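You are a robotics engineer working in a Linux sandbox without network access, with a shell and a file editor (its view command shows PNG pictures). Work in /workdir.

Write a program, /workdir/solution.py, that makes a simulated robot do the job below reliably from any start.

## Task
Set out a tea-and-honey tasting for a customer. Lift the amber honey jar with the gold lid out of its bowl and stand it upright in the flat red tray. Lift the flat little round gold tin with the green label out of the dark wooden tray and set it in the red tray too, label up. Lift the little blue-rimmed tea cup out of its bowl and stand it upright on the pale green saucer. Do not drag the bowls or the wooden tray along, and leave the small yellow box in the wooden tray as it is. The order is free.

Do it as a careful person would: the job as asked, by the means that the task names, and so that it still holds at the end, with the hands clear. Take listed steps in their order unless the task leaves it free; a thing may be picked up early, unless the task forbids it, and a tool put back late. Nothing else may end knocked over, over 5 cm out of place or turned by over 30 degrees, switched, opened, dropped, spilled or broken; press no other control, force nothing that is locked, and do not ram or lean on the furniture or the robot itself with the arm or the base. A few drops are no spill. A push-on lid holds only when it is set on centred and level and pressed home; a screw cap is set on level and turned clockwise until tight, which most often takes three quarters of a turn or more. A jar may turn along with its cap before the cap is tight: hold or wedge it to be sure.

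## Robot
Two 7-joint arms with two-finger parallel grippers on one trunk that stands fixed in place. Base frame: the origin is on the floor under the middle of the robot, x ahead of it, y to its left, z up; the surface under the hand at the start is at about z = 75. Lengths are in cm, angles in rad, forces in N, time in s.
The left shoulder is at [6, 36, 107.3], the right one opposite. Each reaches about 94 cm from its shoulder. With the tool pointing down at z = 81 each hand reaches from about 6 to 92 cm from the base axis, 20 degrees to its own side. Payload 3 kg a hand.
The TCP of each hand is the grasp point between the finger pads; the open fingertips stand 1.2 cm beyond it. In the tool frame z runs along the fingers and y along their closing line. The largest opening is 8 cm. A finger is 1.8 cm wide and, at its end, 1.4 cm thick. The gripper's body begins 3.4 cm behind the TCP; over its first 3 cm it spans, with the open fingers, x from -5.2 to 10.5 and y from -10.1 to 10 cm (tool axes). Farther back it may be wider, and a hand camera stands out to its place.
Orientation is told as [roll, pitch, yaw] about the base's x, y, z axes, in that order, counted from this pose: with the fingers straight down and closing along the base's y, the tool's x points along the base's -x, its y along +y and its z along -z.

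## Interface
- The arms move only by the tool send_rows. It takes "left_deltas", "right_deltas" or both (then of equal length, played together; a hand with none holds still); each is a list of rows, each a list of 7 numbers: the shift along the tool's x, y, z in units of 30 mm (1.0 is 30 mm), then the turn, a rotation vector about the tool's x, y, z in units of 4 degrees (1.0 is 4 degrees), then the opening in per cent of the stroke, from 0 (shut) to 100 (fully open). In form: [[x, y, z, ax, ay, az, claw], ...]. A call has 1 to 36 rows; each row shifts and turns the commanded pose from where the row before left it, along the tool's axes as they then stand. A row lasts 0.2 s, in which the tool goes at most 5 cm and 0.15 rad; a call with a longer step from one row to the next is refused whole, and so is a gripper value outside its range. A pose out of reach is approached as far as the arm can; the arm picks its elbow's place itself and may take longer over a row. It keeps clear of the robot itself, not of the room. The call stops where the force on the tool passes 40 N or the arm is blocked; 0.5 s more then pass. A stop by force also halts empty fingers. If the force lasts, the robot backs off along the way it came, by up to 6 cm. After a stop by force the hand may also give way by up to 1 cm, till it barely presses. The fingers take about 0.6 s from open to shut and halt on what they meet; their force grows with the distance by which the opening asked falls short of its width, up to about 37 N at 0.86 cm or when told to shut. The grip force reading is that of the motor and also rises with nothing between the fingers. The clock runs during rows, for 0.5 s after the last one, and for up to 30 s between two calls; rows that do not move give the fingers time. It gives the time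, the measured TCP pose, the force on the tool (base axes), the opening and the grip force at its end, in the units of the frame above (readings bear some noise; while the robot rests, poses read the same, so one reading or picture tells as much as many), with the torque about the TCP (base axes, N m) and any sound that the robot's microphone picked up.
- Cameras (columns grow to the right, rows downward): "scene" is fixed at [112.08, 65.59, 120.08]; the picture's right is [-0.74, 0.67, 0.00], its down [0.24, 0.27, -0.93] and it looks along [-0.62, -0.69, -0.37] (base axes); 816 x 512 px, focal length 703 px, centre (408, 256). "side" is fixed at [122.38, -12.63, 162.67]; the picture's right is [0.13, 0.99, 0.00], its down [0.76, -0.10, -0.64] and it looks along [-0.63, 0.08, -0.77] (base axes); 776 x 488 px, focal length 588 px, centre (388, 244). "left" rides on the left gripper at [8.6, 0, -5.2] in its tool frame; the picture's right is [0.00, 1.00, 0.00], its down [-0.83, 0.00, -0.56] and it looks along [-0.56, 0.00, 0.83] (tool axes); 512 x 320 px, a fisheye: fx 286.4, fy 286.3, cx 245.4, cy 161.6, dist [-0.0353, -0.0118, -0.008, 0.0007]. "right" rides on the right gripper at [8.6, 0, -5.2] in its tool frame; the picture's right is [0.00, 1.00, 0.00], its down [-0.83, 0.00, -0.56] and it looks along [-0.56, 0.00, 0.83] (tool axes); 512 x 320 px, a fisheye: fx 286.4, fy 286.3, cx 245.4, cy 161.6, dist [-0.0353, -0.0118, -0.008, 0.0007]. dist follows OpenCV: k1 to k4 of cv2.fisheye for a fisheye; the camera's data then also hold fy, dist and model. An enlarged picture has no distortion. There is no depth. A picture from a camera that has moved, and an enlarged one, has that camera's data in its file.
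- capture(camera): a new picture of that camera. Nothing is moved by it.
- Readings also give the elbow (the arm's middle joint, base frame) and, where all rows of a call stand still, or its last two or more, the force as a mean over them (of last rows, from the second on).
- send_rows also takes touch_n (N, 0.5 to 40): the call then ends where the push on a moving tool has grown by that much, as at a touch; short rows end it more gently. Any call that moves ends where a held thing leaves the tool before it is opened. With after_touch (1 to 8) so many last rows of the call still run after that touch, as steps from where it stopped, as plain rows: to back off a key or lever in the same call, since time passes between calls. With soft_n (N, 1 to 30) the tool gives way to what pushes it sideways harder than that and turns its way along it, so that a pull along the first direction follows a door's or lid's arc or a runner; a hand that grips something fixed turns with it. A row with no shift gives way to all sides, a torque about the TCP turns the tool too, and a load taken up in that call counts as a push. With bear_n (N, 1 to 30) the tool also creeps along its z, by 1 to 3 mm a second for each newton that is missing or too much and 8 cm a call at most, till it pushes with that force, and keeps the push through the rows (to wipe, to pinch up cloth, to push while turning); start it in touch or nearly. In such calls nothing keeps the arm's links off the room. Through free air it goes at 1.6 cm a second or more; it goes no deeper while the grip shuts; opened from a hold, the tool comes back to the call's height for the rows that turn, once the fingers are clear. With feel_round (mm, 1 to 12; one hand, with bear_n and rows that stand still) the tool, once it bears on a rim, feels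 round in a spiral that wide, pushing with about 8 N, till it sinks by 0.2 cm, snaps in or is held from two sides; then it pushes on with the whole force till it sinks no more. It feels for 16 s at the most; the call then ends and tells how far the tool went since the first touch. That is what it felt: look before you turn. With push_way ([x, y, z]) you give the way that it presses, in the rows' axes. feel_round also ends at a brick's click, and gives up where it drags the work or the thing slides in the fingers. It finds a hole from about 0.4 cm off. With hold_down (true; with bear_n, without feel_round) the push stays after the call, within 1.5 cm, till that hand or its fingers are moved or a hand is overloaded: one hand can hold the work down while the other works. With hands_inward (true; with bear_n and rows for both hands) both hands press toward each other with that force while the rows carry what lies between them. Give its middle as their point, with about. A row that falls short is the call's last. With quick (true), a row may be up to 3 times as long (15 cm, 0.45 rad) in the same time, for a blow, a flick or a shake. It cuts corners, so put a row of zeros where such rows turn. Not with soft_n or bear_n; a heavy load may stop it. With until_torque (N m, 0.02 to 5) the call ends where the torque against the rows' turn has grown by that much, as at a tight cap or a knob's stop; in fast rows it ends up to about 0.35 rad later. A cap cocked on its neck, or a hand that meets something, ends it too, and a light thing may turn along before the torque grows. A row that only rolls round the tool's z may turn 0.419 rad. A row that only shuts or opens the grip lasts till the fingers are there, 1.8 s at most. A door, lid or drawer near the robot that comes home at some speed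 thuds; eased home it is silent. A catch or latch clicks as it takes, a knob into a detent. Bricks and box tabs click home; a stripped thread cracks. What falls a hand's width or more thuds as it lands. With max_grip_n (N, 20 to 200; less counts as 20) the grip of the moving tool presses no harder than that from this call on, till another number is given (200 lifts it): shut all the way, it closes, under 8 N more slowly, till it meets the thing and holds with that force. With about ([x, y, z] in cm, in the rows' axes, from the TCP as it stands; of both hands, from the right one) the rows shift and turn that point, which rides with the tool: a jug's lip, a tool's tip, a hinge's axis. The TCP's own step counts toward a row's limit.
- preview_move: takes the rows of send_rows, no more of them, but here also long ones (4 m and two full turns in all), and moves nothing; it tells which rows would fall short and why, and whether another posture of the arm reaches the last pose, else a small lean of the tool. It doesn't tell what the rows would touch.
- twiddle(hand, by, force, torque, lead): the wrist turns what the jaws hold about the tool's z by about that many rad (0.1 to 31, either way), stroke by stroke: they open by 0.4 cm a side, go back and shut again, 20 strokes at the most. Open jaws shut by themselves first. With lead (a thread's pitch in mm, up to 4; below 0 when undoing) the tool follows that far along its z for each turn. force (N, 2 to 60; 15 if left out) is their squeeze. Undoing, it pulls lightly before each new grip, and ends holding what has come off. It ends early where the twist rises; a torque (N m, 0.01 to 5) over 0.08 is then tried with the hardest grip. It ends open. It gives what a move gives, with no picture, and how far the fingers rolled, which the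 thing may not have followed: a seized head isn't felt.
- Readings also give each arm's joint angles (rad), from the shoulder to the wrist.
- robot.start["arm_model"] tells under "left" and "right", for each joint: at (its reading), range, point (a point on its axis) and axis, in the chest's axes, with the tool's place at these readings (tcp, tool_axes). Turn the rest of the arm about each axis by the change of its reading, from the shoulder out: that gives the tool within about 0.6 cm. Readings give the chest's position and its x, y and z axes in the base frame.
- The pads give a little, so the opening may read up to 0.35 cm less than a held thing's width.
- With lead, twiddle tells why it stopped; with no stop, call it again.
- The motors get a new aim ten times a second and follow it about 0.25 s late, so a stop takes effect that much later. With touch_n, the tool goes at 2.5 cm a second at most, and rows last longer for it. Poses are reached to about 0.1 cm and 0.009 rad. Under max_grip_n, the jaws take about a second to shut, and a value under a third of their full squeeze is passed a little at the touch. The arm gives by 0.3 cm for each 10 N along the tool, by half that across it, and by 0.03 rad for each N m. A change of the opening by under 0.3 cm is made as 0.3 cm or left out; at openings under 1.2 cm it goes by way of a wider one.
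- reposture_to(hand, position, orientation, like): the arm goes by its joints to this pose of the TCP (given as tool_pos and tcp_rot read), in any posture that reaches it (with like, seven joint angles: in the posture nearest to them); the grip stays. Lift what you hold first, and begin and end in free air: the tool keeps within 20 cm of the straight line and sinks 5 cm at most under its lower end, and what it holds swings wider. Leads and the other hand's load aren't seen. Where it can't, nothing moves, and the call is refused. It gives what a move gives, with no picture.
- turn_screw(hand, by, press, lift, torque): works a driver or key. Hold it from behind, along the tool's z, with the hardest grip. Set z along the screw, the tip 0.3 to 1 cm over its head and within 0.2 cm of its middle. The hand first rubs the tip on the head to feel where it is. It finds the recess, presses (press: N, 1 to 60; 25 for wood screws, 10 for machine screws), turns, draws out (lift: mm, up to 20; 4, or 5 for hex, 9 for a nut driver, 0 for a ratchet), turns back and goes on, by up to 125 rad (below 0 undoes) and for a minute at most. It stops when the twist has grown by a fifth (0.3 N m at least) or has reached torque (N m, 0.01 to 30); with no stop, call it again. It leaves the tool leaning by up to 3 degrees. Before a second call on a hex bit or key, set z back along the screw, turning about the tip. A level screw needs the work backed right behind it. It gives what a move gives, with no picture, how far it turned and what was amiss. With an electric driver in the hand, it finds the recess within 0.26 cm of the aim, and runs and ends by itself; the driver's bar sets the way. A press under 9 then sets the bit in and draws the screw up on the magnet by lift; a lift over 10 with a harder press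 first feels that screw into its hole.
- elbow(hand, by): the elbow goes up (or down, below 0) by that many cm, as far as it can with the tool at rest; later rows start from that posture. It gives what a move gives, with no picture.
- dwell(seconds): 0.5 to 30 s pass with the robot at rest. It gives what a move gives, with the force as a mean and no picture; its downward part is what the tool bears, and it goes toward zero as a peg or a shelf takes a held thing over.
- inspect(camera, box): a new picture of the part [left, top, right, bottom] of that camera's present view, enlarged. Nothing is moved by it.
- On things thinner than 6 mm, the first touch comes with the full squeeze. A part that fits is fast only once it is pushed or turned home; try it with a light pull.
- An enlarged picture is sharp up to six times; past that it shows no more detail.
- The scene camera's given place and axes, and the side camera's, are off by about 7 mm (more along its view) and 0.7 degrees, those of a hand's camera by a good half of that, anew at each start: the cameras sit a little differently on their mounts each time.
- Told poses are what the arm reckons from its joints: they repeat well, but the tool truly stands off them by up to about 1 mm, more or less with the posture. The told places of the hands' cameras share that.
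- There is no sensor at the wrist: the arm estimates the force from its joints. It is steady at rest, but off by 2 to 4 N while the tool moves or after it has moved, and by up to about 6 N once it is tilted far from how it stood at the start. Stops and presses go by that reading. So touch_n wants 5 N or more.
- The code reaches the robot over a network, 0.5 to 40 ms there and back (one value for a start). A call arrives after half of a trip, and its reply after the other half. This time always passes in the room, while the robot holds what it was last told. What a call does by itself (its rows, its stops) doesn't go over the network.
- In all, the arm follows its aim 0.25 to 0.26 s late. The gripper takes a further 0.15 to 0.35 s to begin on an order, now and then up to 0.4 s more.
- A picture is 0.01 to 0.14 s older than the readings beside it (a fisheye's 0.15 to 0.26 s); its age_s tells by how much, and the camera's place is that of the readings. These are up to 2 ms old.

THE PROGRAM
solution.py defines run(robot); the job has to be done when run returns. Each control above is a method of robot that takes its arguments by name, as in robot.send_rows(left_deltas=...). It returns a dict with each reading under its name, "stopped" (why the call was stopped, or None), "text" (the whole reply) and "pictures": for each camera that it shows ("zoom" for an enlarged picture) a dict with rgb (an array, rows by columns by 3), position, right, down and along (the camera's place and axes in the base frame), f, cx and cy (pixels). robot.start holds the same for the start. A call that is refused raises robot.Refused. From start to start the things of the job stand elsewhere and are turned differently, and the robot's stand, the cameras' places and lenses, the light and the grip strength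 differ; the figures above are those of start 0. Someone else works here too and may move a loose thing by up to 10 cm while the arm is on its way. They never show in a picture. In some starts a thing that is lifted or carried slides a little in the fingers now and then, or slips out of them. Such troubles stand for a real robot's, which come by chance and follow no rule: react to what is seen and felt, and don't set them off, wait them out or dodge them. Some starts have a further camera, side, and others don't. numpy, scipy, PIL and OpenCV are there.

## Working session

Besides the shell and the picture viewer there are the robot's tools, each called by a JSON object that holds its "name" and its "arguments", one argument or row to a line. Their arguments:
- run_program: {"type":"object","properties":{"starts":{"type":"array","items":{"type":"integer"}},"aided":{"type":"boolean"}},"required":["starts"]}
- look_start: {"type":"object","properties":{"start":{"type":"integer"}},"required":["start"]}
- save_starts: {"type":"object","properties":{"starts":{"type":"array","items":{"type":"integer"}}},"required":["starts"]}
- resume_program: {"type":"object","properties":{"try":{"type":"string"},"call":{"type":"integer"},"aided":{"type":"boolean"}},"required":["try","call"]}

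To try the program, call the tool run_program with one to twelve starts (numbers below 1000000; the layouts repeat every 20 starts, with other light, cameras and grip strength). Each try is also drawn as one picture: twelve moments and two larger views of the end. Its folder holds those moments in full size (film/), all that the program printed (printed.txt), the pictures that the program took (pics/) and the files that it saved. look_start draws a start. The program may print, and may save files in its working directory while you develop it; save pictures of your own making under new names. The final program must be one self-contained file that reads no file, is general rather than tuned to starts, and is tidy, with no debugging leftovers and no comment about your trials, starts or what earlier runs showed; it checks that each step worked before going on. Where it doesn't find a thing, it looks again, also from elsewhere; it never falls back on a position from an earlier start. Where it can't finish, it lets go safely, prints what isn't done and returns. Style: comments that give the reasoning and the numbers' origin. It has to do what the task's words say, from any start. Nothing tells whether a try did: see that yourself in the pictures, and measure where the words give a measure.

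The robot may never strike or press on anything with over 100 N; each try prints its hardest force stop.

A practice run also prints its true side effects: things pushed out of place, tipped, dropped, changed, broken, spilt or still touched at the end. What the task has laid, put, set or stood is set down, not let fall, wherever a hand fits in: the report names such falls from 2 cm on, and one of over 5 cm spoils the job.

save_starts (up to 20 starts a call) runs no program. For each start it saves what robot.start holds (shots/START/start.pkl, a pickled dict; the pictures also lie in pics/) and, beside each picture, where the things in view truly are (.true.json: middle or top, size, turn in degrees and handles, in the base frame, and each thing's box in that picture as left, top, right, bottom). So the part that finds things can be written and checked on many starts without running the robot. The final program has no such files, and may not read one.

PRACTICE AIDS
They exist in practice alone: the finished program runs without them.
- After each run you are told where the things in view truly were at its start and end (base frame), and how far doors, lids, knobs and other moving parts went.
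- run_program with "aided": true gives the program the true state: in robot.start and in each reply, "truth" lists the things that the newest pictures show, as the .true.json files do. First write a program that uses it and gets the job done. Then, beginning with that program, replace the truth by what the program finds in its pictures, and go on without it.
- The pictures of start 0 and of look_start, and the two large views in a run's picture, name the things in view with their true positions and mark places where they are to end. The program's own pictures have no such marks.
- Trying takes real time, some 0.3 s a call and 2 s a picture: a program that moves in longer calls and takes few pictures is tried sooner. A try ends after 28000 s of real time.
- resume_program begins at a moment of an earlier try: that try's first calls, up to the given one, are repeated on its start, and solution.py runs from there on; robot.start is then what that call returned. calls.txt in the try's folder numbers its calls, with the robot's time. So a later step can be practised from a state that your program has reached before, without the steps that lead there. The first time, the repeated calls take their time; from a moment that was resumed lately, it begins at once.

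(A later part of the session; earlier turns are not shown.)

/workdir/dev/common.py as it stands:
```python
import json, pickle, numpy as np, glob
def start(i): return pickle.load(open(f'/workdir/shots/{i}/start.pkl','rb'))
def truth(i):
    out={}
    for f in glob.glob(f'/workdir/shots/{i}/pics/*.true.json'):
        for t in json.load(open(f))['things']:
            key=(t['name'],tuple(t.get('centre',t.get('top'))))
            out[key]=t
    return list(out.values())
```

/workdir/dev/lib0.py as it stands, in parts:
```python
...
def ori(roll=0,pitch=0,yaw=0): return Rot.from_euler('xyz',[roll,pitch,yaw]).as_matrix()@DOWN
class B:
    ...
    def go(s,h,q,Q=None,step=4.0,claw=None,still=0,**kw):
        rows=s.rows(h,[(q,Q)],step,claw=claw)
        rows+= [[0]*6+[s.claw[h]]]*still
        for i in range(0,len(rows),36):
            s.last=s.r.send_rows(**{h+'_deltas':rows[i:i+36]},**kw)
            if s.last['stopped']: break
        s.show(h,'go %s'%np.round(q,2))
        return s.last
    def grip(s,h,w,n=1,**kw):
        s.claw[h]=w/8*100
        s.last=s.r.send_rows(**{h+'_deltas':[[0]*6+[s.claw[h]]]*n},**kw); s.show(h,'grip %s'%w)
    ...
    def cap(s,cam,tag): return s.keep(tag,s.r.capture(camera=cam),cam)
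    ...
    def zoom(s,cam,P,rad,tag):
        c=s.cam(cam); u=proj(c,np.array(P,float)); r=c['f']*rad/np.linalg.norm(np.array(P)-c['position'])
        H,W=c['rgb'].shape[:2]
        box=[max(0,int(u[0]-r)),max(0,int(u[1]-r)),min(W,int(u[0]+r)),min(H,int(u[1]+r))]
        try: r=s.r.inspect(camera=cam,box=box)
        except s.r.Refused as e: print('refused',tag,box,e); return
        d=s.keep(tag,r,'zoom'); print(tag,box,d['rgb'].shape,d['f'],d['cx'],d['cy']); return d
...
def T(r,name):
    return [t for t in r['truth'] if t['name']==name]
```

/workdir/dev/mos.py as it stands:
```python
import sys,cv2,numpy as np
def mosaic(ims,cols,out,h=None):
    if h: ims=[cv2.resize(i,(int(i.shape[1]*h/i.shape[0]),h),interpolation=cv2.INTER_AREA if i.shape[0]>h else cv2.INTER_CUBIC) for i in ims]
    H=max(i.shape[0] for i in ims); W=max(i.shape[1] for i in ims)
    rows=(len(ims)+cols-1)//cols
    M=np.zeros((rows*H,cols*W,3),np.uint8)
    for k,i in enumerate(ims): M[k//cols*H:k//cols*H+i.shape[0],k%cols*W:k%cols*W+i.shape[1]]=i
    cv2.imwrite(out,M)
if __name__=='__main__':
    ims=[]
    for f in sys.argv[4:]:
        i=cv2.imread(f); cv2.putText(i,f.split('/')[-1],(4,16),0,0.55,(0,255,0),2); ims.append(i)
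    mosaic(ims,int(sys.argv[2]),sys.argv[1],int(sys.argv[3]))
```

View /workdir/dev/v1.png

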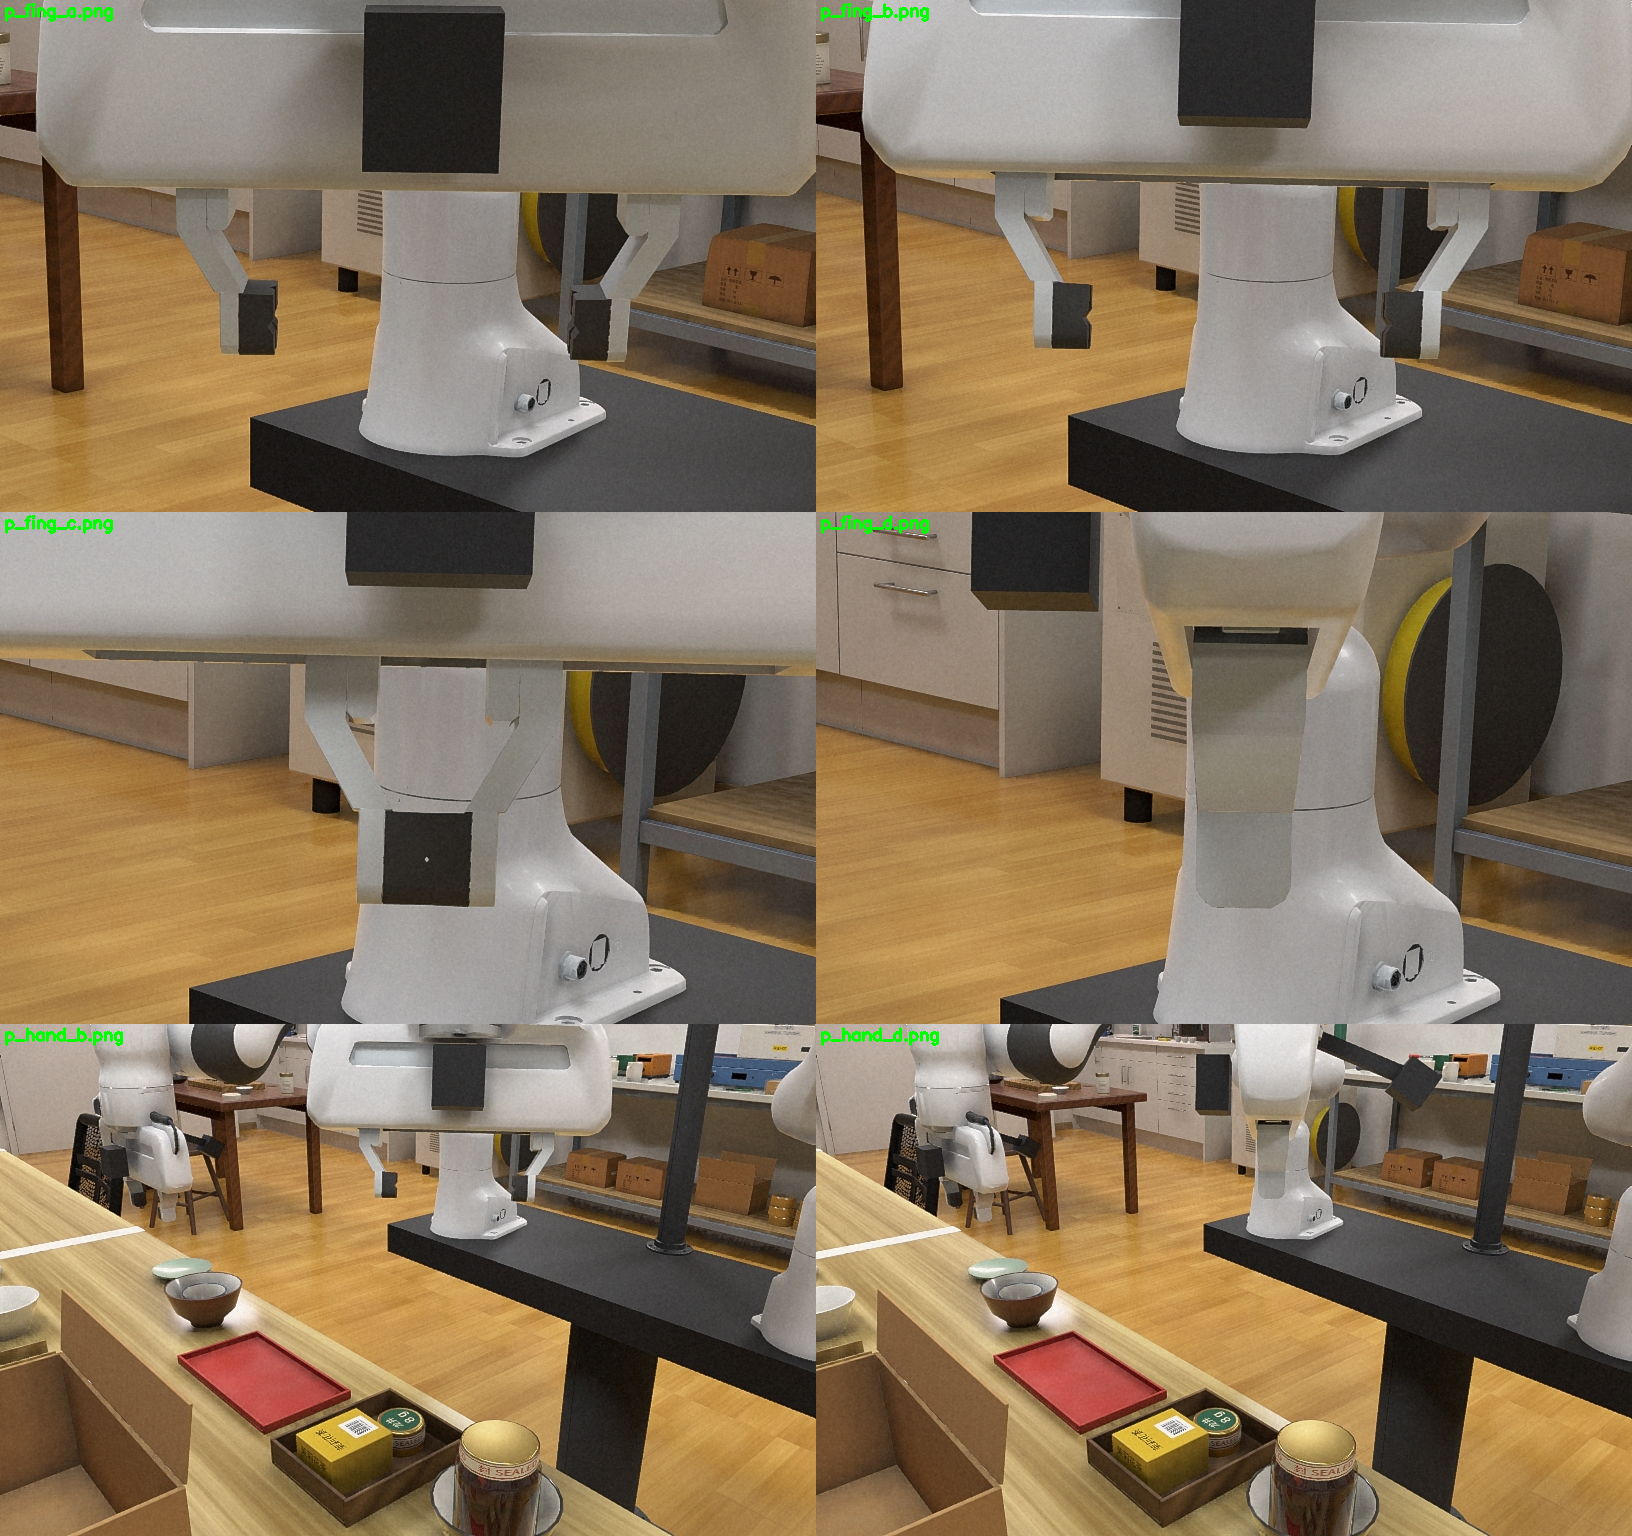

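View /workdir/dev/v2.png

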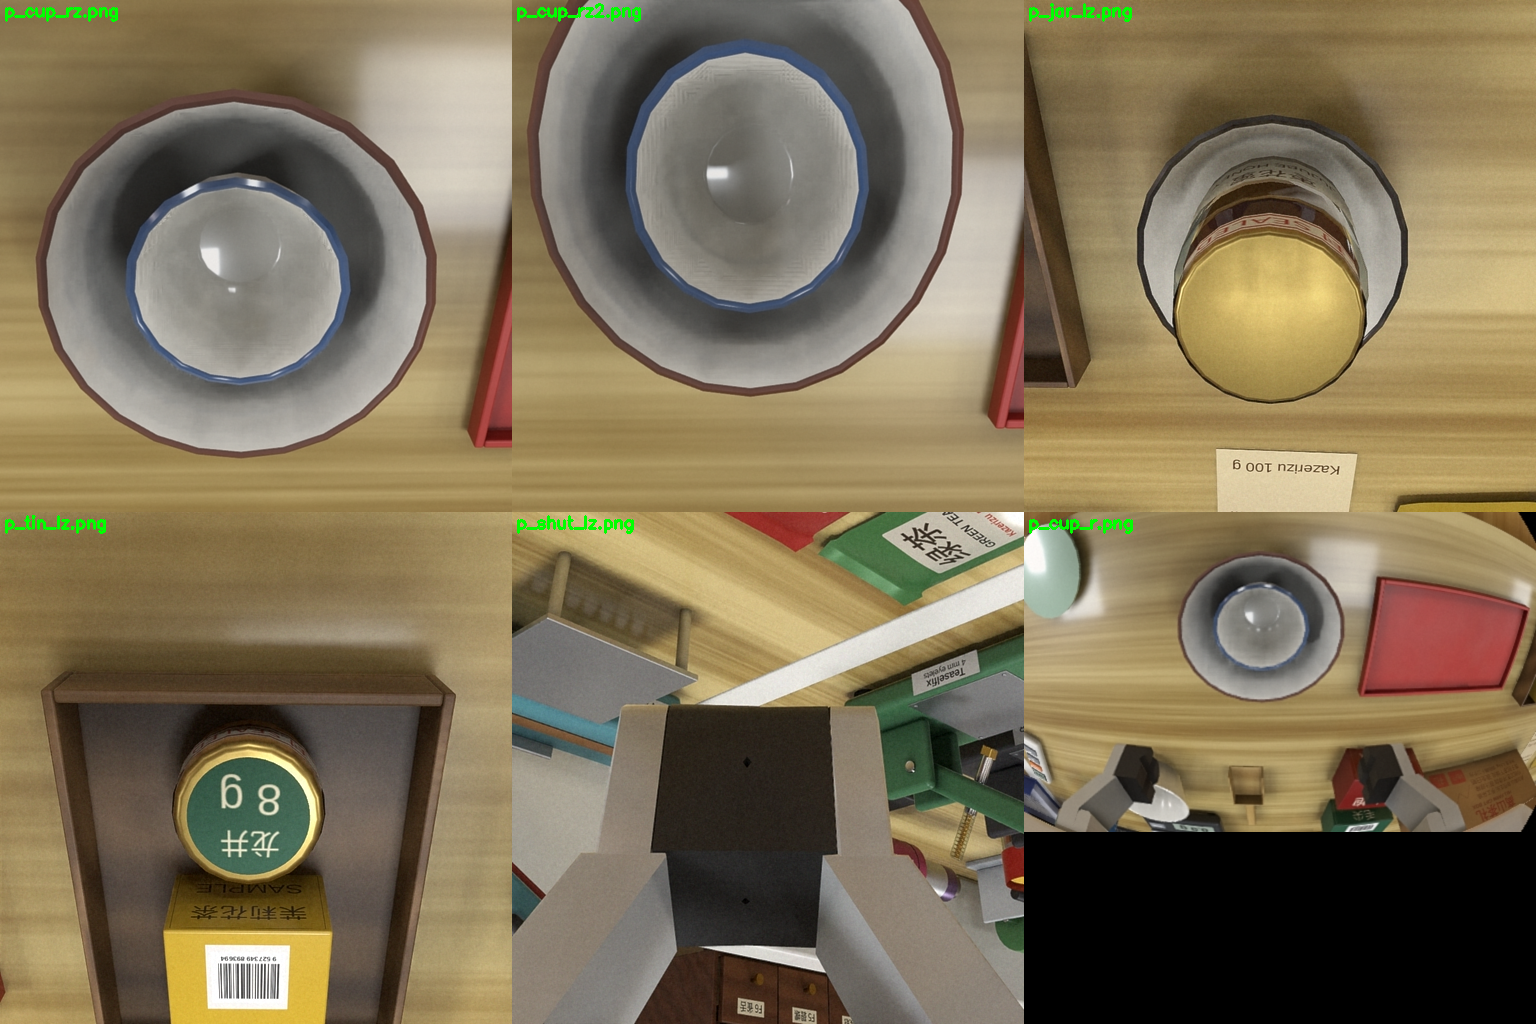

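View /workdir/dev/v3.png

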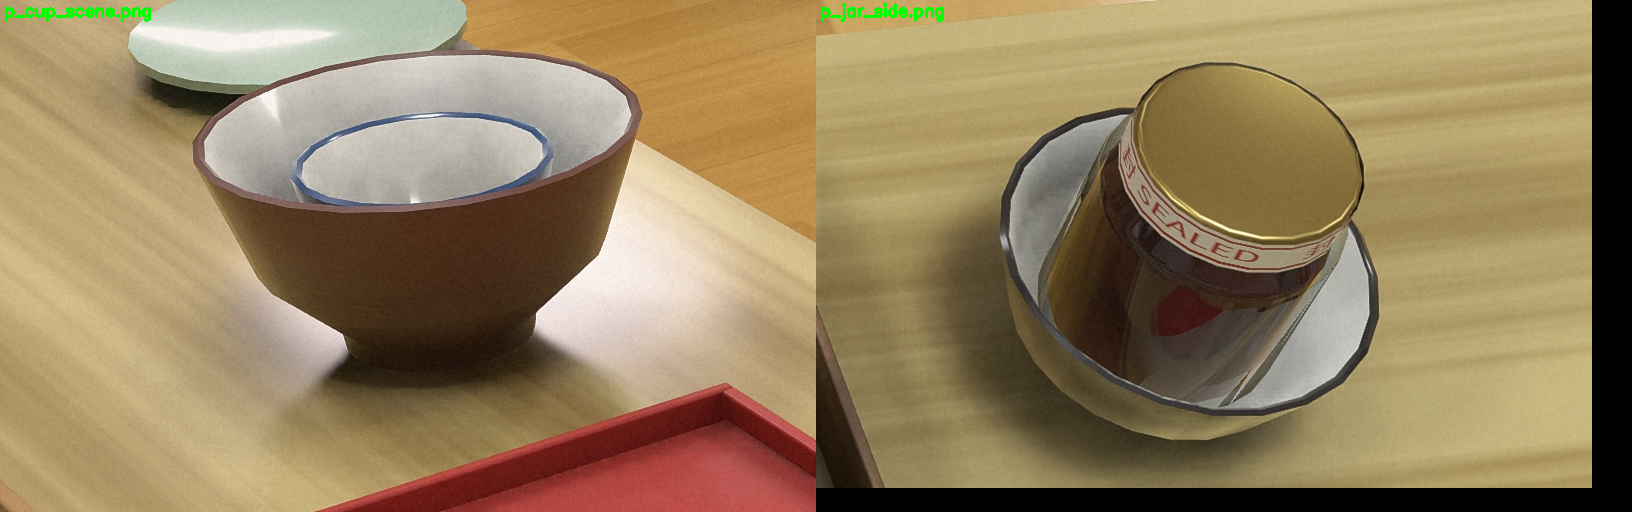

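```bash
cd /workdir; python3 -c "
import sys; sys.path.insert(0,'dev')
from common import *; from lib0 import *
for i in range(20):
    s=start(i)
    for h in ('left','right'):
        c=s['pictures'][h]; R=ori(*s[h+'_tcp_rot'])
        print(i,h,np.round(R.T@(c['position']-s[h+'_tool_pos']),2),np.round(R.T@c['along'],3),np.round(R.T@c['right'],3),c['f'],c['cx'],c['cy'],c['rgb'].shape,c['dist'])
" | head -16; cat runs/002_start0/pics/007_zoom.json; cat runs/002_start0/pics/006_right.json
cat > dev/e2.py <<'E'
def tr(b,*names):
    for n in names:
        for t in T(b.last,n): print('      ',n,t['centre'],'tilt',t['tilt'],'yaw',t['yaw'],t['foot_top_z'])
def run(robot):
    b=B(robot)
    cup=np.array([71,-25.7,0]); jar=np.array([74,34.3,0]); tin=np.array([70,17.3,0]); sau=np.array([65.1,-46.7,0]); Z=np.array([0,0,1.])
    Q=ori(0,np.radians(-15),0); print(Q[:,2])
    b.go('right',cup+86*Z,Q,claw=1.5)
    b.go('right',cup+79.5*Z,Q,step=1.5); tr(b,'tea cup')
    for w in (2.4,2.8,3.2,3.6,4.5): b.grip('right',w,2); tr(b,'tea cup')
    print(b.last['text'])
    b.zoom('scene',cup+80*Z,8,'in0')
    b.go('right',cup+87*Z,Q,step=1.5,still=3); tr(b,'tea cup','tea bowl')
    b.zoom('scene',cup+85*Z,6,'in1'); b.cap('right','in1r')
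    b.go('right',sau+87*Z,Q,step=3); tr(b,'tea cup')
    b.go('right',sau+81*Z,Q,step=1.5); tr(b,'tea cup')
    b.cap('right','in2r')
    b.go('right',sau+78.5*Z,Q,step=0.25,touch_n=5); tr(b,'tea cup','saucer'); print(b.last['text'])
    b.grip('right',1.3,2); tr(b,'tea cup','saucer')
    b.go('right',sau+92*Z,Q,step=2); tr(b,'tea cup','saucer')
    b.zoom('right',sau+78*Z,7,'in3r')
    b.go('right',sau+[-4,0,88],ori(0,np.radians(-35),0),step=2)
    b.zoom('right',sau+78*Z,7,'in4r')
    # jar widths
    b.go('left',jar+92*Z,ori())
    for z in (86.9,86,85.4,84.8,84.2,83.6):
        b.go('left',jar+z*Z,ori(),step=1.5); b.grip('left',0,2); tr(b,'honey jar'); b.grip('left',8)
    b.go('left',jar+92*Z,Q); b.go('left',tin+92*Z,Q); b.go('left',tin+77.2*Z,Q,claw=7,step=2); b.grip('left',0,2); tr(b,'sample tea tin')
    b.go('left',tin+84*Z,Q,step=1.5,still=3); tr(b,'sample tea tin'); b.cap('left','tin1')
    g=np.array([74,-6,0]); b.go('left',g+84*Z,Q,step=3); b.go('left',g+78.2*Z,Q,step=1.5); b.cap('left','tin2')
    b.go('left',g+76.5*Z,Q,step=0.25,touch_n=5); tr(b,'sample tea tin'); b.grip('left',7); b.go('left',g+92*Z,Q); tr(b,'sample tea tin')
    b.go('left',jar+92*Z,Q,claw=8); b.go('left',jar+84.6*Z,Q,step=1.5,still=3); b.grip('left',0,2); tr(b,'honey jar')
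    b.go('left',jar+91*Z,Q,step=1.5,still=3); tr(b,'honey jar'); b.cap('left','jar1'); b.zoom('scene',jar+88*Z,8,'jar1s')
    g=np.array([74,1,0]); b.go('left',g+91*Z,Q,step=3); b.go('left',g+84.2*Z,Q,step=1.5); tr(b,'honey jar'); b.cap('left','jar2')
    b.go('left',g+82.5*Z,Q,step=0.25,touch_n=5); tr(b,'honey jar'); b.grip('left',8); b.go('left',g+95*Z,Q); tr(b,'honey jar','sample tea tin')
    b.zoom('left',g+80*Z,9,'jar3')
    b.go('left',g+[-10,0,88],ori(0,np.radians(-40),0),step=2)
    b.zoom('left',g+[0,-2,80],8,'jar4')
E
cat dev/lib0.py dev/e2.py > solution.py
```

```text
0 left [ 8.66 -0.04 -5.26] [-0.562  0.001  0.827] [ 0.001  1.    -0.001] 286.4 245.4 161.6 (320, 512, 3) [-0.0353 -0.0118 -0.008   0.0007]
0 right [ 8.68  0.09 -5.13] [-0.561  0.002  0.827] [ 0.002  1.    -0.002] 286.4 245.4 161.6 (320, 512, 3) [-0.0353 -0.0118 -0.008   0.0007]
1 left [ 8.67  0.02 -5.22] [-0.563 -0.     0.826] [-0.  1. -0.] 286.4 245.4 161.6 (320, 512, 3) [-0.0353 -0.0118 -0.008   0.0007]
1 right [ 8.59  0.04 -5.17] [-0.563 -0.     0.826] [0. 1. 0.] 286.4 245.4 161.6 (320, 512, 3) [-0.0353 -0.0118 -0.008   0.0007]
2 left [ 8.62  0.05 -5.24] [-0.561 -0.     0.828] [-0.  1.  0.] 286.4 245.4 161.6 (320, 512, 3) [-0.0353 -0.0118 -0.008   0.0007]
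2 right [ 8.56 -0.02 -5.16] [-0.561  0.001  0.828] [-0.     1.    -0.001] 286.4 245.4 161.6 (320, 512, 3) [-0.0353 -0.0118 -0.008   0.0007]
3 left [ 8.63 -0.01 -5.22] [-0.564 -0.     0.826] [-0.  1.  0.] 286.4 245.4 161.6 (320, 512, 3) [-0.0353 -0.0118 -0.008   0.0007]
3 right [ 8.72 -0.02 -5.16] [-0.564  0.001  0.826] [ 0.001  1.    -0.001] 286.4 245.4 161.6 (320, 512, 3) [-0.0353 -0.0118 -0.008   0.0007]
4 left [ 8.63  0.04 -5.2 ] [-0.563 -0.     0.826] [0.001 1.    0.001] 286.4 245.4 161.6 (320, 512, 3) [-0.0353 -0.0118 -0.008   0.0007]
4 right [ 8.59 -0.05 -5.15] [-0.563 -0.001  0.827] [0.    1.    0.001] 286.4 245.4 161.6 (320, 512, 3) [-0.0353 -0.0118 -0.008   0.0007]
5 left [ 8.62 -0.03 -5.22] [-0.561 -0.     0.828] [-0.002  1.    -0.001] 286.4 245.4 161.6 (320, 512, 3) [-0.0353 -0.0118 -0.008   0.0007]
5 right [ 8.69 -0.04 -5.17] [-0.561 -0.001  0.828] [-0.002  1.    -0.   ] 286.4 245.4 161.6 (320, 512, 3) [-0.0353 -0.0118 -0.008   0.0007]
6 left [ 8.57  0.01 -5.24] [-0.563 -0.     0.827] [-0.  1. -0.] 286.4 245.4 161.6 (320, 512, 3) [-0.0353 -0.0118 -0.008   0.0007]
6 right [ 8.68 -0.07 -5.14] [-0.563 -0.     0.827] [-0.  1.  0.] 286.4 245.4 161.6 (320, 512, 3) [-0.0353 -0.0118 -0.008   0.0007]
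7 left [ 8.62  0.04 -5.23] [-0.562 -0.     0.827] [-0.002  1.    -0.   ] 286.4 245.4 161.6 (320, 512, 3) [-0.0353 -0.0118 -0.008   0.0007]
7 right [ 8.59 -0.14 -5.16] [-0.562 -0.001  0.827] [-0.002  1.     0.   ] 286.4 245.4 161.6 (320, 512, 3) [-0.0353 -0.0118 -0.008   0.0007]
{"position": [62.3, -25.56, 97.09], "right": [-0.0022, 1.0, -0.0004], "down": [0.8286, 0.0021, 0.5599], "along": [0.5599, 0.0009, -0.8286], "f": 658.4, "cx": 258.4, "cy": 393.5, "age_s": 0.214}{"position": [62.31, -25.56, 97.1], "right": [-0.0023, 1.0, -0.0003], "down": [0.8287, 0.0021, 0.5598], "along": [0.5598, 0.001, -0.8287], "f": 286.4, "cx": 245.4, "cy": 161.6, "fy": 286.3, "dist": [-0.0353, -0.0118, -0.008, 0.0007], "model": "fisheye", "age_s": 0.227}
```

{"name": "run_program", "arguments": {
  "starts": [0],
  "aided": true
}}

```text
start 0: the program ran to its end; ended at 99 s after 66 calls; force stops 0; side effects: none; picture: runs/003_start0/film.png
truly, at the start (base frame, cm): honey jar middle [74.0, 34.3, 81.6], turned -90.0 degrees; void card tray bed top [74.0, -5.0, 75.4], turned -90.0 degrees; sample tea tin middle [70.0, 17.3, 76.9], turned -90.0 degrees; tea cup middle [71.0, -25.7, 77.8], turned -90.0 degrees; saucer middle [65.1, -46.7, 75.6], turned 57.0 degrees; tea sample box middle [77.3, 17.3, 77.6], turned -90.0 degrees; tea bowl middle [74.0, 34.3, 77.9], turned -90.0 degrees; tin tray middle [74.0, 17.3, 76.5], turned -90.0 degrees; tea bowl middle [71.0, -25.7, 77.9], turned -90.0 degrees; void card tray middle [74.0, -5.0, 75.6], turned -90.0 degrees; open gift box front flap middle [96.2, 12.0, 91.2], turned to 100.0 degrees (shut 0.0, open 170.0); tea box sleeve middle [92.0, 35.0, 75.1], turned -92.0 degrees
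truly, at the end (base frame, cm): honey jar middle [74.2, 1.0, 80.1], turned -90.0 degrees; void card tray bed top [74.0, -5.0, 75.4], turned -90.0 degrees; sample tea tin middle [74.1, -5.9, 76.9], turned -90.0 degrees; tea cup middle [65.1, -46.8, 78.3], turned -92.0 degrees; saucer middle [65.1, -46.7, 75.6], turned 57.0 degrees; tea sample box middle [77.3, 17.3, 77.6], turned -90.0 degrees; void card tray middle [74.0, -5.0, 75.6], turned -90.0 degrees; tin tray middle [74.0, 17.3, 76.5], turned -90.0 degrees; tea bowl middle [71.0, -25.7, 77.9], turned -90.0 degrees; tea carton middle [93.0, -11.0, 77.5], turned -97.0 degrees; open gift box front flap middle [96.2, 12.0, 91.2], turned to 100.0 degrees (shut 0.0, open 170.0); weighing bowl middle [95.0, -41.0, 77.6], turned -90.0 degrees; tea bowl middle [74.0, 34.3, 77.9], turned -90.0 degrees; air conditioner remote minus key middle [92.0, -66.2, 76.8], slid to -0.0 (shut 0.0, open 0.2); air conditioner remote plus key middle [94.4, -67.3, 76.8], slid to -0.0 (shut 0.0, open 0.2); open gift box middle [103.0, 12.0, 81.5], turned -90.0 degrees
truly, parts that move: open gift box front flap turns from 0 (shut) to 170 (open) degrees: 100 at the start, 100 to 100 on the way, 100 at the end; tea scale tare key slides from 0 (shut) to 2 (open) mm: -0 at the start, -0 to -0 on the way, -0 at the end; air conditioner remote minus key slides from 0 (shut) to 2 (open) mm: -0 at the start, -0 to -0 on the way, -0 at the end; air conditioner remote plus key slides from 0 (shut) to 2 (open) mm: -0 at the start, -0 to -0 on the way, -0 at the end; air conditioner remote power key slides from 0 (shut) to 2 (open) mm: -0 at the start, -0 to -0 on the way, -0 at the end; open gift box rear flap turns from 0 (shut) to 170 (open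) degrees: 100 at the start, 100 to 100 on the way, 100 at the end
lies on the row's line, as far along as the tool got pics []
       sample tea tin [74.1, -5.9, 76.9] tilt 0 yaw -90.0 [75.4, 78.4]
grip 7 left t 78.5 pos [74.08, -6.01, 77.2] rot [0.005, -0.258, 0.002] F [-0.8, -0.6, 1.4] w 7.0 g 0.0 stop None pics []
go [74. -6. 92.] left t 79.8 pos [73.9, -5.87, 91.97] rot [-0.004, -0.26, 0.0] F [-1.5, -0.2, 0.6] w 7.0 g 0.0 stop None pics []
       sample tea tin [74.1, -5.9, 76.9] tilt 0 yaw -90.0 [75.4, 78.4]
go [74.  34.3 92. ] left t 82.5 pos [74.16, 34.22, 92.02] rot [-0.005, -0.264, -0.003] F [-0.3, -1.6, -0.1] w 8.0 g 0.1 stop None pics []
go [74.  34.3 84.6] left t 84.6 pos [73.9, 34.33, 84.52] rot [0.003, -0.256, -0.002] F [-0.9, 0.3, 0.1] w 8.0 g 0.0 stop None pics []
grip 0 left t 86.4 pos [73.91, 34.33, 84.53] rot [0.003, -0.256, -0.002] F [-0.7, 0.0, 0.2] w 7.03 g 37.4 stop None pics []
       honey jar [74.0, 34.4, 81.6] tilt 1 yaw -90.0 [76.8, 86.5]
go [74.  34.3 91. ] left t 88.5 pos [73.97, 34.34, 91.04] rot [0.004, -0.267, -0.002] F [-1.4, 0.2, -4.1] w 7.03 g 37.1 stop None pics []
       honey jar [74.1, 34.4, 88.1] tilt 1 yaw -90.0 [83.3, 93.0]
jar1s [403, 308, 594, 499] (512, 816, 3) 1885.4 165.4 -139.4
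go [74.  1. 91.] left t 91.7 pos [74.17, 0.97, 91.06] rot [-0.01, -0.262, 0.005] F [-0.4, 0.1, -4.7] w 7.03 g 37.0 stop None pics []
go [74.   1.  84.2] left t 93.2 pos [74.07, 1.01, 84.2] rot [0.003, -0.264, 0.002] F [-0.7, -0.4, -4.0] w 7.03 g 37.0 stop None pics []
       honey jar [74.2, 1.1, 81.3] tilt 1 yaw -90.0 [76.4, 86.1]
go [74.   1.  82.5] left t 95.2 pos [73.98, 1.02, 83.11] rot [0.003, -0.262, 0.002] F [-1.7, -1.0, -2.2] w 7.03 g 36.5 stop stopped in row 7 (left hand): the force on the tool changed by as much as was asked; the commanded pose now lies on the row's line, as far along as the tool got pics []
       honey jar [74.2, 1.1, 80.2] tilt 1 yaw -90.0 [75.4, 85.1]
grip 8 left t 96.3 pos [74.0, 1.03, 83.14] rot [0.004, -0.262, -0.005] F [-2.2, -0.9, 0.0] w 8.0 g 0.0 stop None pics []
go [74.  1. 95.] left t 97.4 pos [73.99, 1.07, 94.99] rot [-0.004, -0.26, 0.003] F [-0.3, 0.3, -0.1] w 8.0 g 0.1 stop None pics []
       honey jar [74.2, 1.0, 80.1] tilt 0 yaw -90.0 [75.4, 84.9]
       sample tea tin [74.1, -5.9, 76.9] tilt 0 yaw -90.0 [75.4, 78.4]
jar3 [118, 0, 372, 186] (512, 512, 3) 458.3 256.7 397.7
go [64  1 88] left t 99.4 pos [63.99, 1.0, 88.01] rot [-0.002, -0.698, 0.004] F [0.7, -0.9, 0.8] w 8.0 g 0.0 stop None pics []
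jar4 [109, 42, 326, 260] (512, 512, 3) 573.4 328.4 284.1
```

```bash
cd /workdir/runs/003_start0; grep -v "^left_\|^right_\|^chest\|^time" printed.txt | sed 's/ pics \[\]//; s/ rot \[[^]]*\]//' | head -78 | cut -c1-190;  python3 ../../dev/mos.py ../../dev/v1.png 3 400 p_in0.png p_in1.png p_jar1s.png p_in1r.png p_in2r.png p_tin1.png p_tin2.png p_jar1.png p_jar2.png;  python3 ../../dev/mos.py ../../dev/v2.png 4 0 p_in3r.png p_in4r.png p_jar3.png p_jar4.png
```

```text
[ 0.25881905  0.         -0.96592583]
go [ 71.  -25.7  86. ] right t 2.1 pos [70.9, -25.67, 85.94] F [2.2, 1.3, 0.8] w 1.46 g 0.0 stop None
go [ 71.  -25.7  79.5] right t 3.7 pos [71.09, -25.68, 79.53] F [2.2, 0.0, 1.3] w 1.46 g 0.2 stop None
       tea cup [71.1, -25.7, 77.8] tilt 0 yaw -91.0 [75.7, 80.0]
grip 2.4 right t 5.8 pos [71.09, -25.69, 79.54] F [2.5, -0.1, 0.6] w 2.02 g 0.1 stop None
       tea cup [71.1, -25.7, 77.9] tilt 0 yaw -92.0 [75.7, 80.0]
grip 2.8 right t 11.6 pos [71.09, -25.69, 79.52] F [2.5, -0.4, 0.8] w 2.11 g 0.0 stop None
       tea cup [71.1, -25.7, 77.8] tilt 0 yaw -92.0 [75.7, 80.0]
grip 3.2 right t 17.3 pos [71.09, -25.7, 79.6] F [2.4, -0.1, 3.2] w 2.35 g 0.0 stop None
       tea cup [71.1, -25.7, 77.9] tilt 2 yaw -92.0 [75.6, 80.1]
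grip 3.6 right t 23.0 pos [71.09, -25.7, 79.63] F [2.3, -0.3, 2.0] w 2.48 g 0.0 stop None
       tea cup [71.1, -25.7, 77.9] tilt 2 yaw -92.0 [75.6, 80.2]
grip 4.5 right t 28.7 pos [71.08, -25.69, 79.63] F [2.6, -0.2, 4.2] w 2.56 g 0.1 stop None
       tea cup [71.1, -25.7, 77.9] tilt 2 yaw -92.0 [75.6, 80.2]
right joints allow a turn about the tool's z of: [2.618, -4.538]
in0 [148, 219, 252, 324] (512, 816, 3) 3429.7 1422.2 180.4
go [ 71.  -25.7  87. ] right t 30.8 pos [71.05, -25.77, 86.89] F [2.8, 0.8, -0.8] w 2.59 g 0.0 stop None
       tea cup [71.1, -25.8, 85.2] tilt 2 yaw -92.0 [82.9, 87.4]
       tea bowl [71.0, -25.7, 77.9] tilt 0 yaw -90.0 [75.0, 80.9]
       tea bowl [74.0, 34.3, 77.9] tilt 0 yaw -90.0 [75.0, 80.9]
in1 [157, 200, 236, 279] (512, 816, 3) 4558.4 1778.7 362.9
go [ 65.1 -46.7  87. ] right t 33.0 pos [65.05, -46.63, 86.92] F [2.6, 1.0, -0.2] w 2.62 g 0.1 stop None
       tea cup [65.1, -46.6, 85.2] tilt 3 yaw -92.0 [82.9, 87.5]
go [ 65.1 -46.7  81. ] right t 34.3 pos [65.07, -46.73, 80.96] F [0.6, 1.3, 2.5] w 2.64 g 0.0 stop None
       tea cup [65.1, -46.8, 79.2] tilt 2 yaw -92.0 [76.9, 81.5]
go [ 65.1 -46.7  78.5] right t 36.1 pos [65.14, -46.71, 80.14] F [0.1, -0.3, 2.6] w 2.65 g 0.0 stop stopped in row 6 (right hand): the force on the tool changed by as much as was asked; the 
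       tea cup [65.1, -46.8, 78.4] tilt 2 yaw -92.0 [76.1, 80.6]
       saucer [65.1, -46.7, 75.6] tilt 0 yaw 57.0 [75.0, 76.2]
right joints allow a turn about the tool's z of: [3.142, -4.189]
stopped in row 6 (right hand): the force on the tool changed by as much as was asked; the commanded pose now lies on the row's line, as far along as the tool got
grip 1.3 right t 37.6 pos [65.07, -46.8, 80.15] F [0.3, 0.0, 1.7] w 1.28 g 0.2 stop None
       tea cup [65.1, -46.8, 78.3] tilt 0 yaw -92.0 [76.2, 80.5]
       saucer [65.1, -46.7, 75.6] tilt 0 yaw 57.0 [75.0, 76.2]
go [ 65.1 -46.7  92. ] right t 39.3 pos [65.09, -46.71, 91.93] F [0.7, -0.1, -0.7] w 1.28 g 0.0 stop None
       tea cup [65.1, -46.8, 78.3] tilt 0 yaw -92.0 [76.2, 80.5]
       saucer [65.1, -46.7, 75.6] tilt 0 yaw 57.0 [75.0, 76.2]
in3r [141, 0, 348, 171] (512, 512, 3) 582.7 258.3 446.0
go [ 61.1 -46.7  88. ] right t 40.4 pos [61.14, -46.63, 88.12] F [0.6, 1.6, 0.9] w 1.28 g 0.0 stop None
in4r [124, 0, 362, 214] (512, 512, 3) 495.5 261.9 381.0
go [74.  34.3 92. ] left t 42.0 pos [73.96, 34.22, 92.13] F [-1.0, 0.0, 0.2] w 8.0 g 0.1 stop None
go [74.  34.3 86.9] left t 43.3 pos [74.06, 34.35, 86.85] F [-0.6, 0.7, 1.1] w 8.0 g 0.0 stop None
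grip 0 left t 44.6 pos [74.06, 34.31, 86.84] F [-0.8, -0.3, 1.0] w 6.36 g 36.7 stop None
       honey jar [74.0, 34.4, 81.6] tilt 1 yaw -90.0 [76.8, 86.4]
grip 8 left t 45.7 pos [74.06, 34.31, 86.84] F [-1.0, -0.2, 1.0] w 7.96 g 0.1 stop None
go [74.  34.3 86. ] left t 46.4 pos [74.05, 34.31, 86.0] F [1.1, 0.3, 0.1] w 7.96 g 0.0 stop None
grip 0 left t 48.2 pos [73.98, 34.29, 85.96] F [-0.2, 0.3, -0.1] w 6.38 g 37.2 stop None
       honey jar [74.0, 34.4, 81.6] tilt 1 yaw -90.0 [76.8, 86.4]
grip 8 left t 49.4 pos [73.98, 34.29, 85.96] F [-0.3, 0.4, -0.2] w 7.98 g 0.0 stop None
go [74.  34.3 85.4] left t 50.1 pos [74.05, 34.37, 85.49] F [-0.4, -0.8, -0.3] w 7.98 g 0.1 stop None
grip 0 left t 51.9 pos [74.03, 34.35, 85.43] F [-1.2, 0.5, 0.4] w 6.85 g 36.7 stop None
       honey jar [74.0, 34.4, 81.6] tilt 2 yaw -90.0 [76.7, 86.5]
grip 8 left t 53.0 pos [74.03, 34.35, 85.43] F [-1.3, 0.7, 0.4] w 7.94 g 0.1 stop None
go [74.  34.3 84.8] left t 53.7 pos [73.98, 34.28, 84.83] F [-1.2, -0.1, -0.2] w 7.94 g 0.0 stop None
grip 0 left t 55.6 pos [73.98, 34.31, 84.8] F [-1.1, 0.3, 0.2] w 7.0 g 37.3 stop None
       honey jar [74.0, 34.4, 81.6] tilt 1 yaw -90.0 [76.8, 86.5]
grip 8 left t 56.5 pos [73.99, 34.3, 84.8] F [-1.0, -0.2, 0.3] w 8.0 g 0.0 stop None
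go [74.  34.3 84.2] left t 57.2 pos [73.96, 34.31, 84.14] F [-0.1, -0.1, 1.5] w 8.0 g 0.0 stop None
grip 0 left t 59.0 pos [73.98, 34.33, 84.17] F [-0.6, -0.4, 0.8] w 7.04 g 36.8 stop None
       honey jar [74.0, 34.4, 81.6] tilt 2 yaw -90.0 [76.7, 86.5]
grip 8 left t 60.1 pos [73.98, 34.33, 84.17] F [-0.3, -0.6, 0.8] w 8.0 g 0.1 stop None
go [74.  34.3 83.6] left t 60.8 pos [73.99, 34.18, 83.58] F [0.5, 0.7, 0.4] w 8.0 g 0.0 stop None
grip 0 left t 62.1 pos [74.04, 34.26, 83.61] F [-0.2, 0.1, 0.8] w 7.06 g 36.5 stop None
       honey jar [74.0, 34.3, 81.6] tilt 1 yaw -90.0 [76.8, 86.5]
grip 8 left t 63.3 pos [74.04, 34.26, 83.6] F [-0.4, 0.0, 0.7] w 8.0 g 0.1 stop None
go [74.  34.3 92. ] left t 64.5 pos [73.88, 34.26, 92.0] F [0.3, -1.5, -0.4] w 8.0 g 0.1 stop None
go [70.  17.3 92. ] left t 66.0 pos [69.96, 17.34, 91.93] F [-0.6, 0.4, 0.9] w 8.0 g 0.1 stop None
go [70.  17.3 77.2] left t 68.1 pos [70.02, 17.23, 77.34] F [-0.9, -0.5, 0.9] w 7.0 g 0.1 stop None
grip 0 left t 69.9 pos [70.02, 17.22, 77.23] F [-1.4, -0.9, 0.9] w 5.1 g 37.1 stop None
       sample tea tin [70.0, 17.3, 76.9] tilt 0 yaw -90.0 [75.4, 78.4]
go [70.  17.3 84. ] left t 72.0 pos [69.97, 17.35, 83.97] F [-1.2, -0.7, -0.9] w 5.1 g 37.4 stop None
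       sample tea tin [70.0, 17.4, 83.7] tilt 1 yaw -90.0 [82.1, 85.2]
go [74. -6. 84.] left t 74.2 pos [74.13, -6.06, 84.05] F [-0.9, 0.0, -0.6] w 5.1 g 36.5 stop None
go [74.  -6.  78.2] left t 75.5 pos [73.97, -5.93, 78.25] F [-1.2, -1.6, 0.2] w 5.1 g 36.9 stop None
go [74.  -6.  76.5] left t 77.3 pos [74.08, -6.01, 77.21] F [-0.5, -1.0, 0.6] w 5.1 g 37.0 stop stopped in row 7 (left hand): the force on the tool changed by as much as was asked; the comma
       sample tea tin [74.1, -5.9, 76.9] tilt 0 yaw -90.0 [75.4, 78.4]
grip 7 left t 78.5 pos [74.08, -6.01, 77.2] F [-0.8, -0.6, 1.4] w 7.0 g 0.0 stop None
go [74. -6. 92.] left t 79.8 pos [73.9, -5.87, 91.97] F [-1.5, -0.2, 0.6] w 7.0 g 0.0 stop None
       sample tea tin [74.1, -5.9, 76.9] tilt 0 yaw -90.0 [75.4, 78.4]
```

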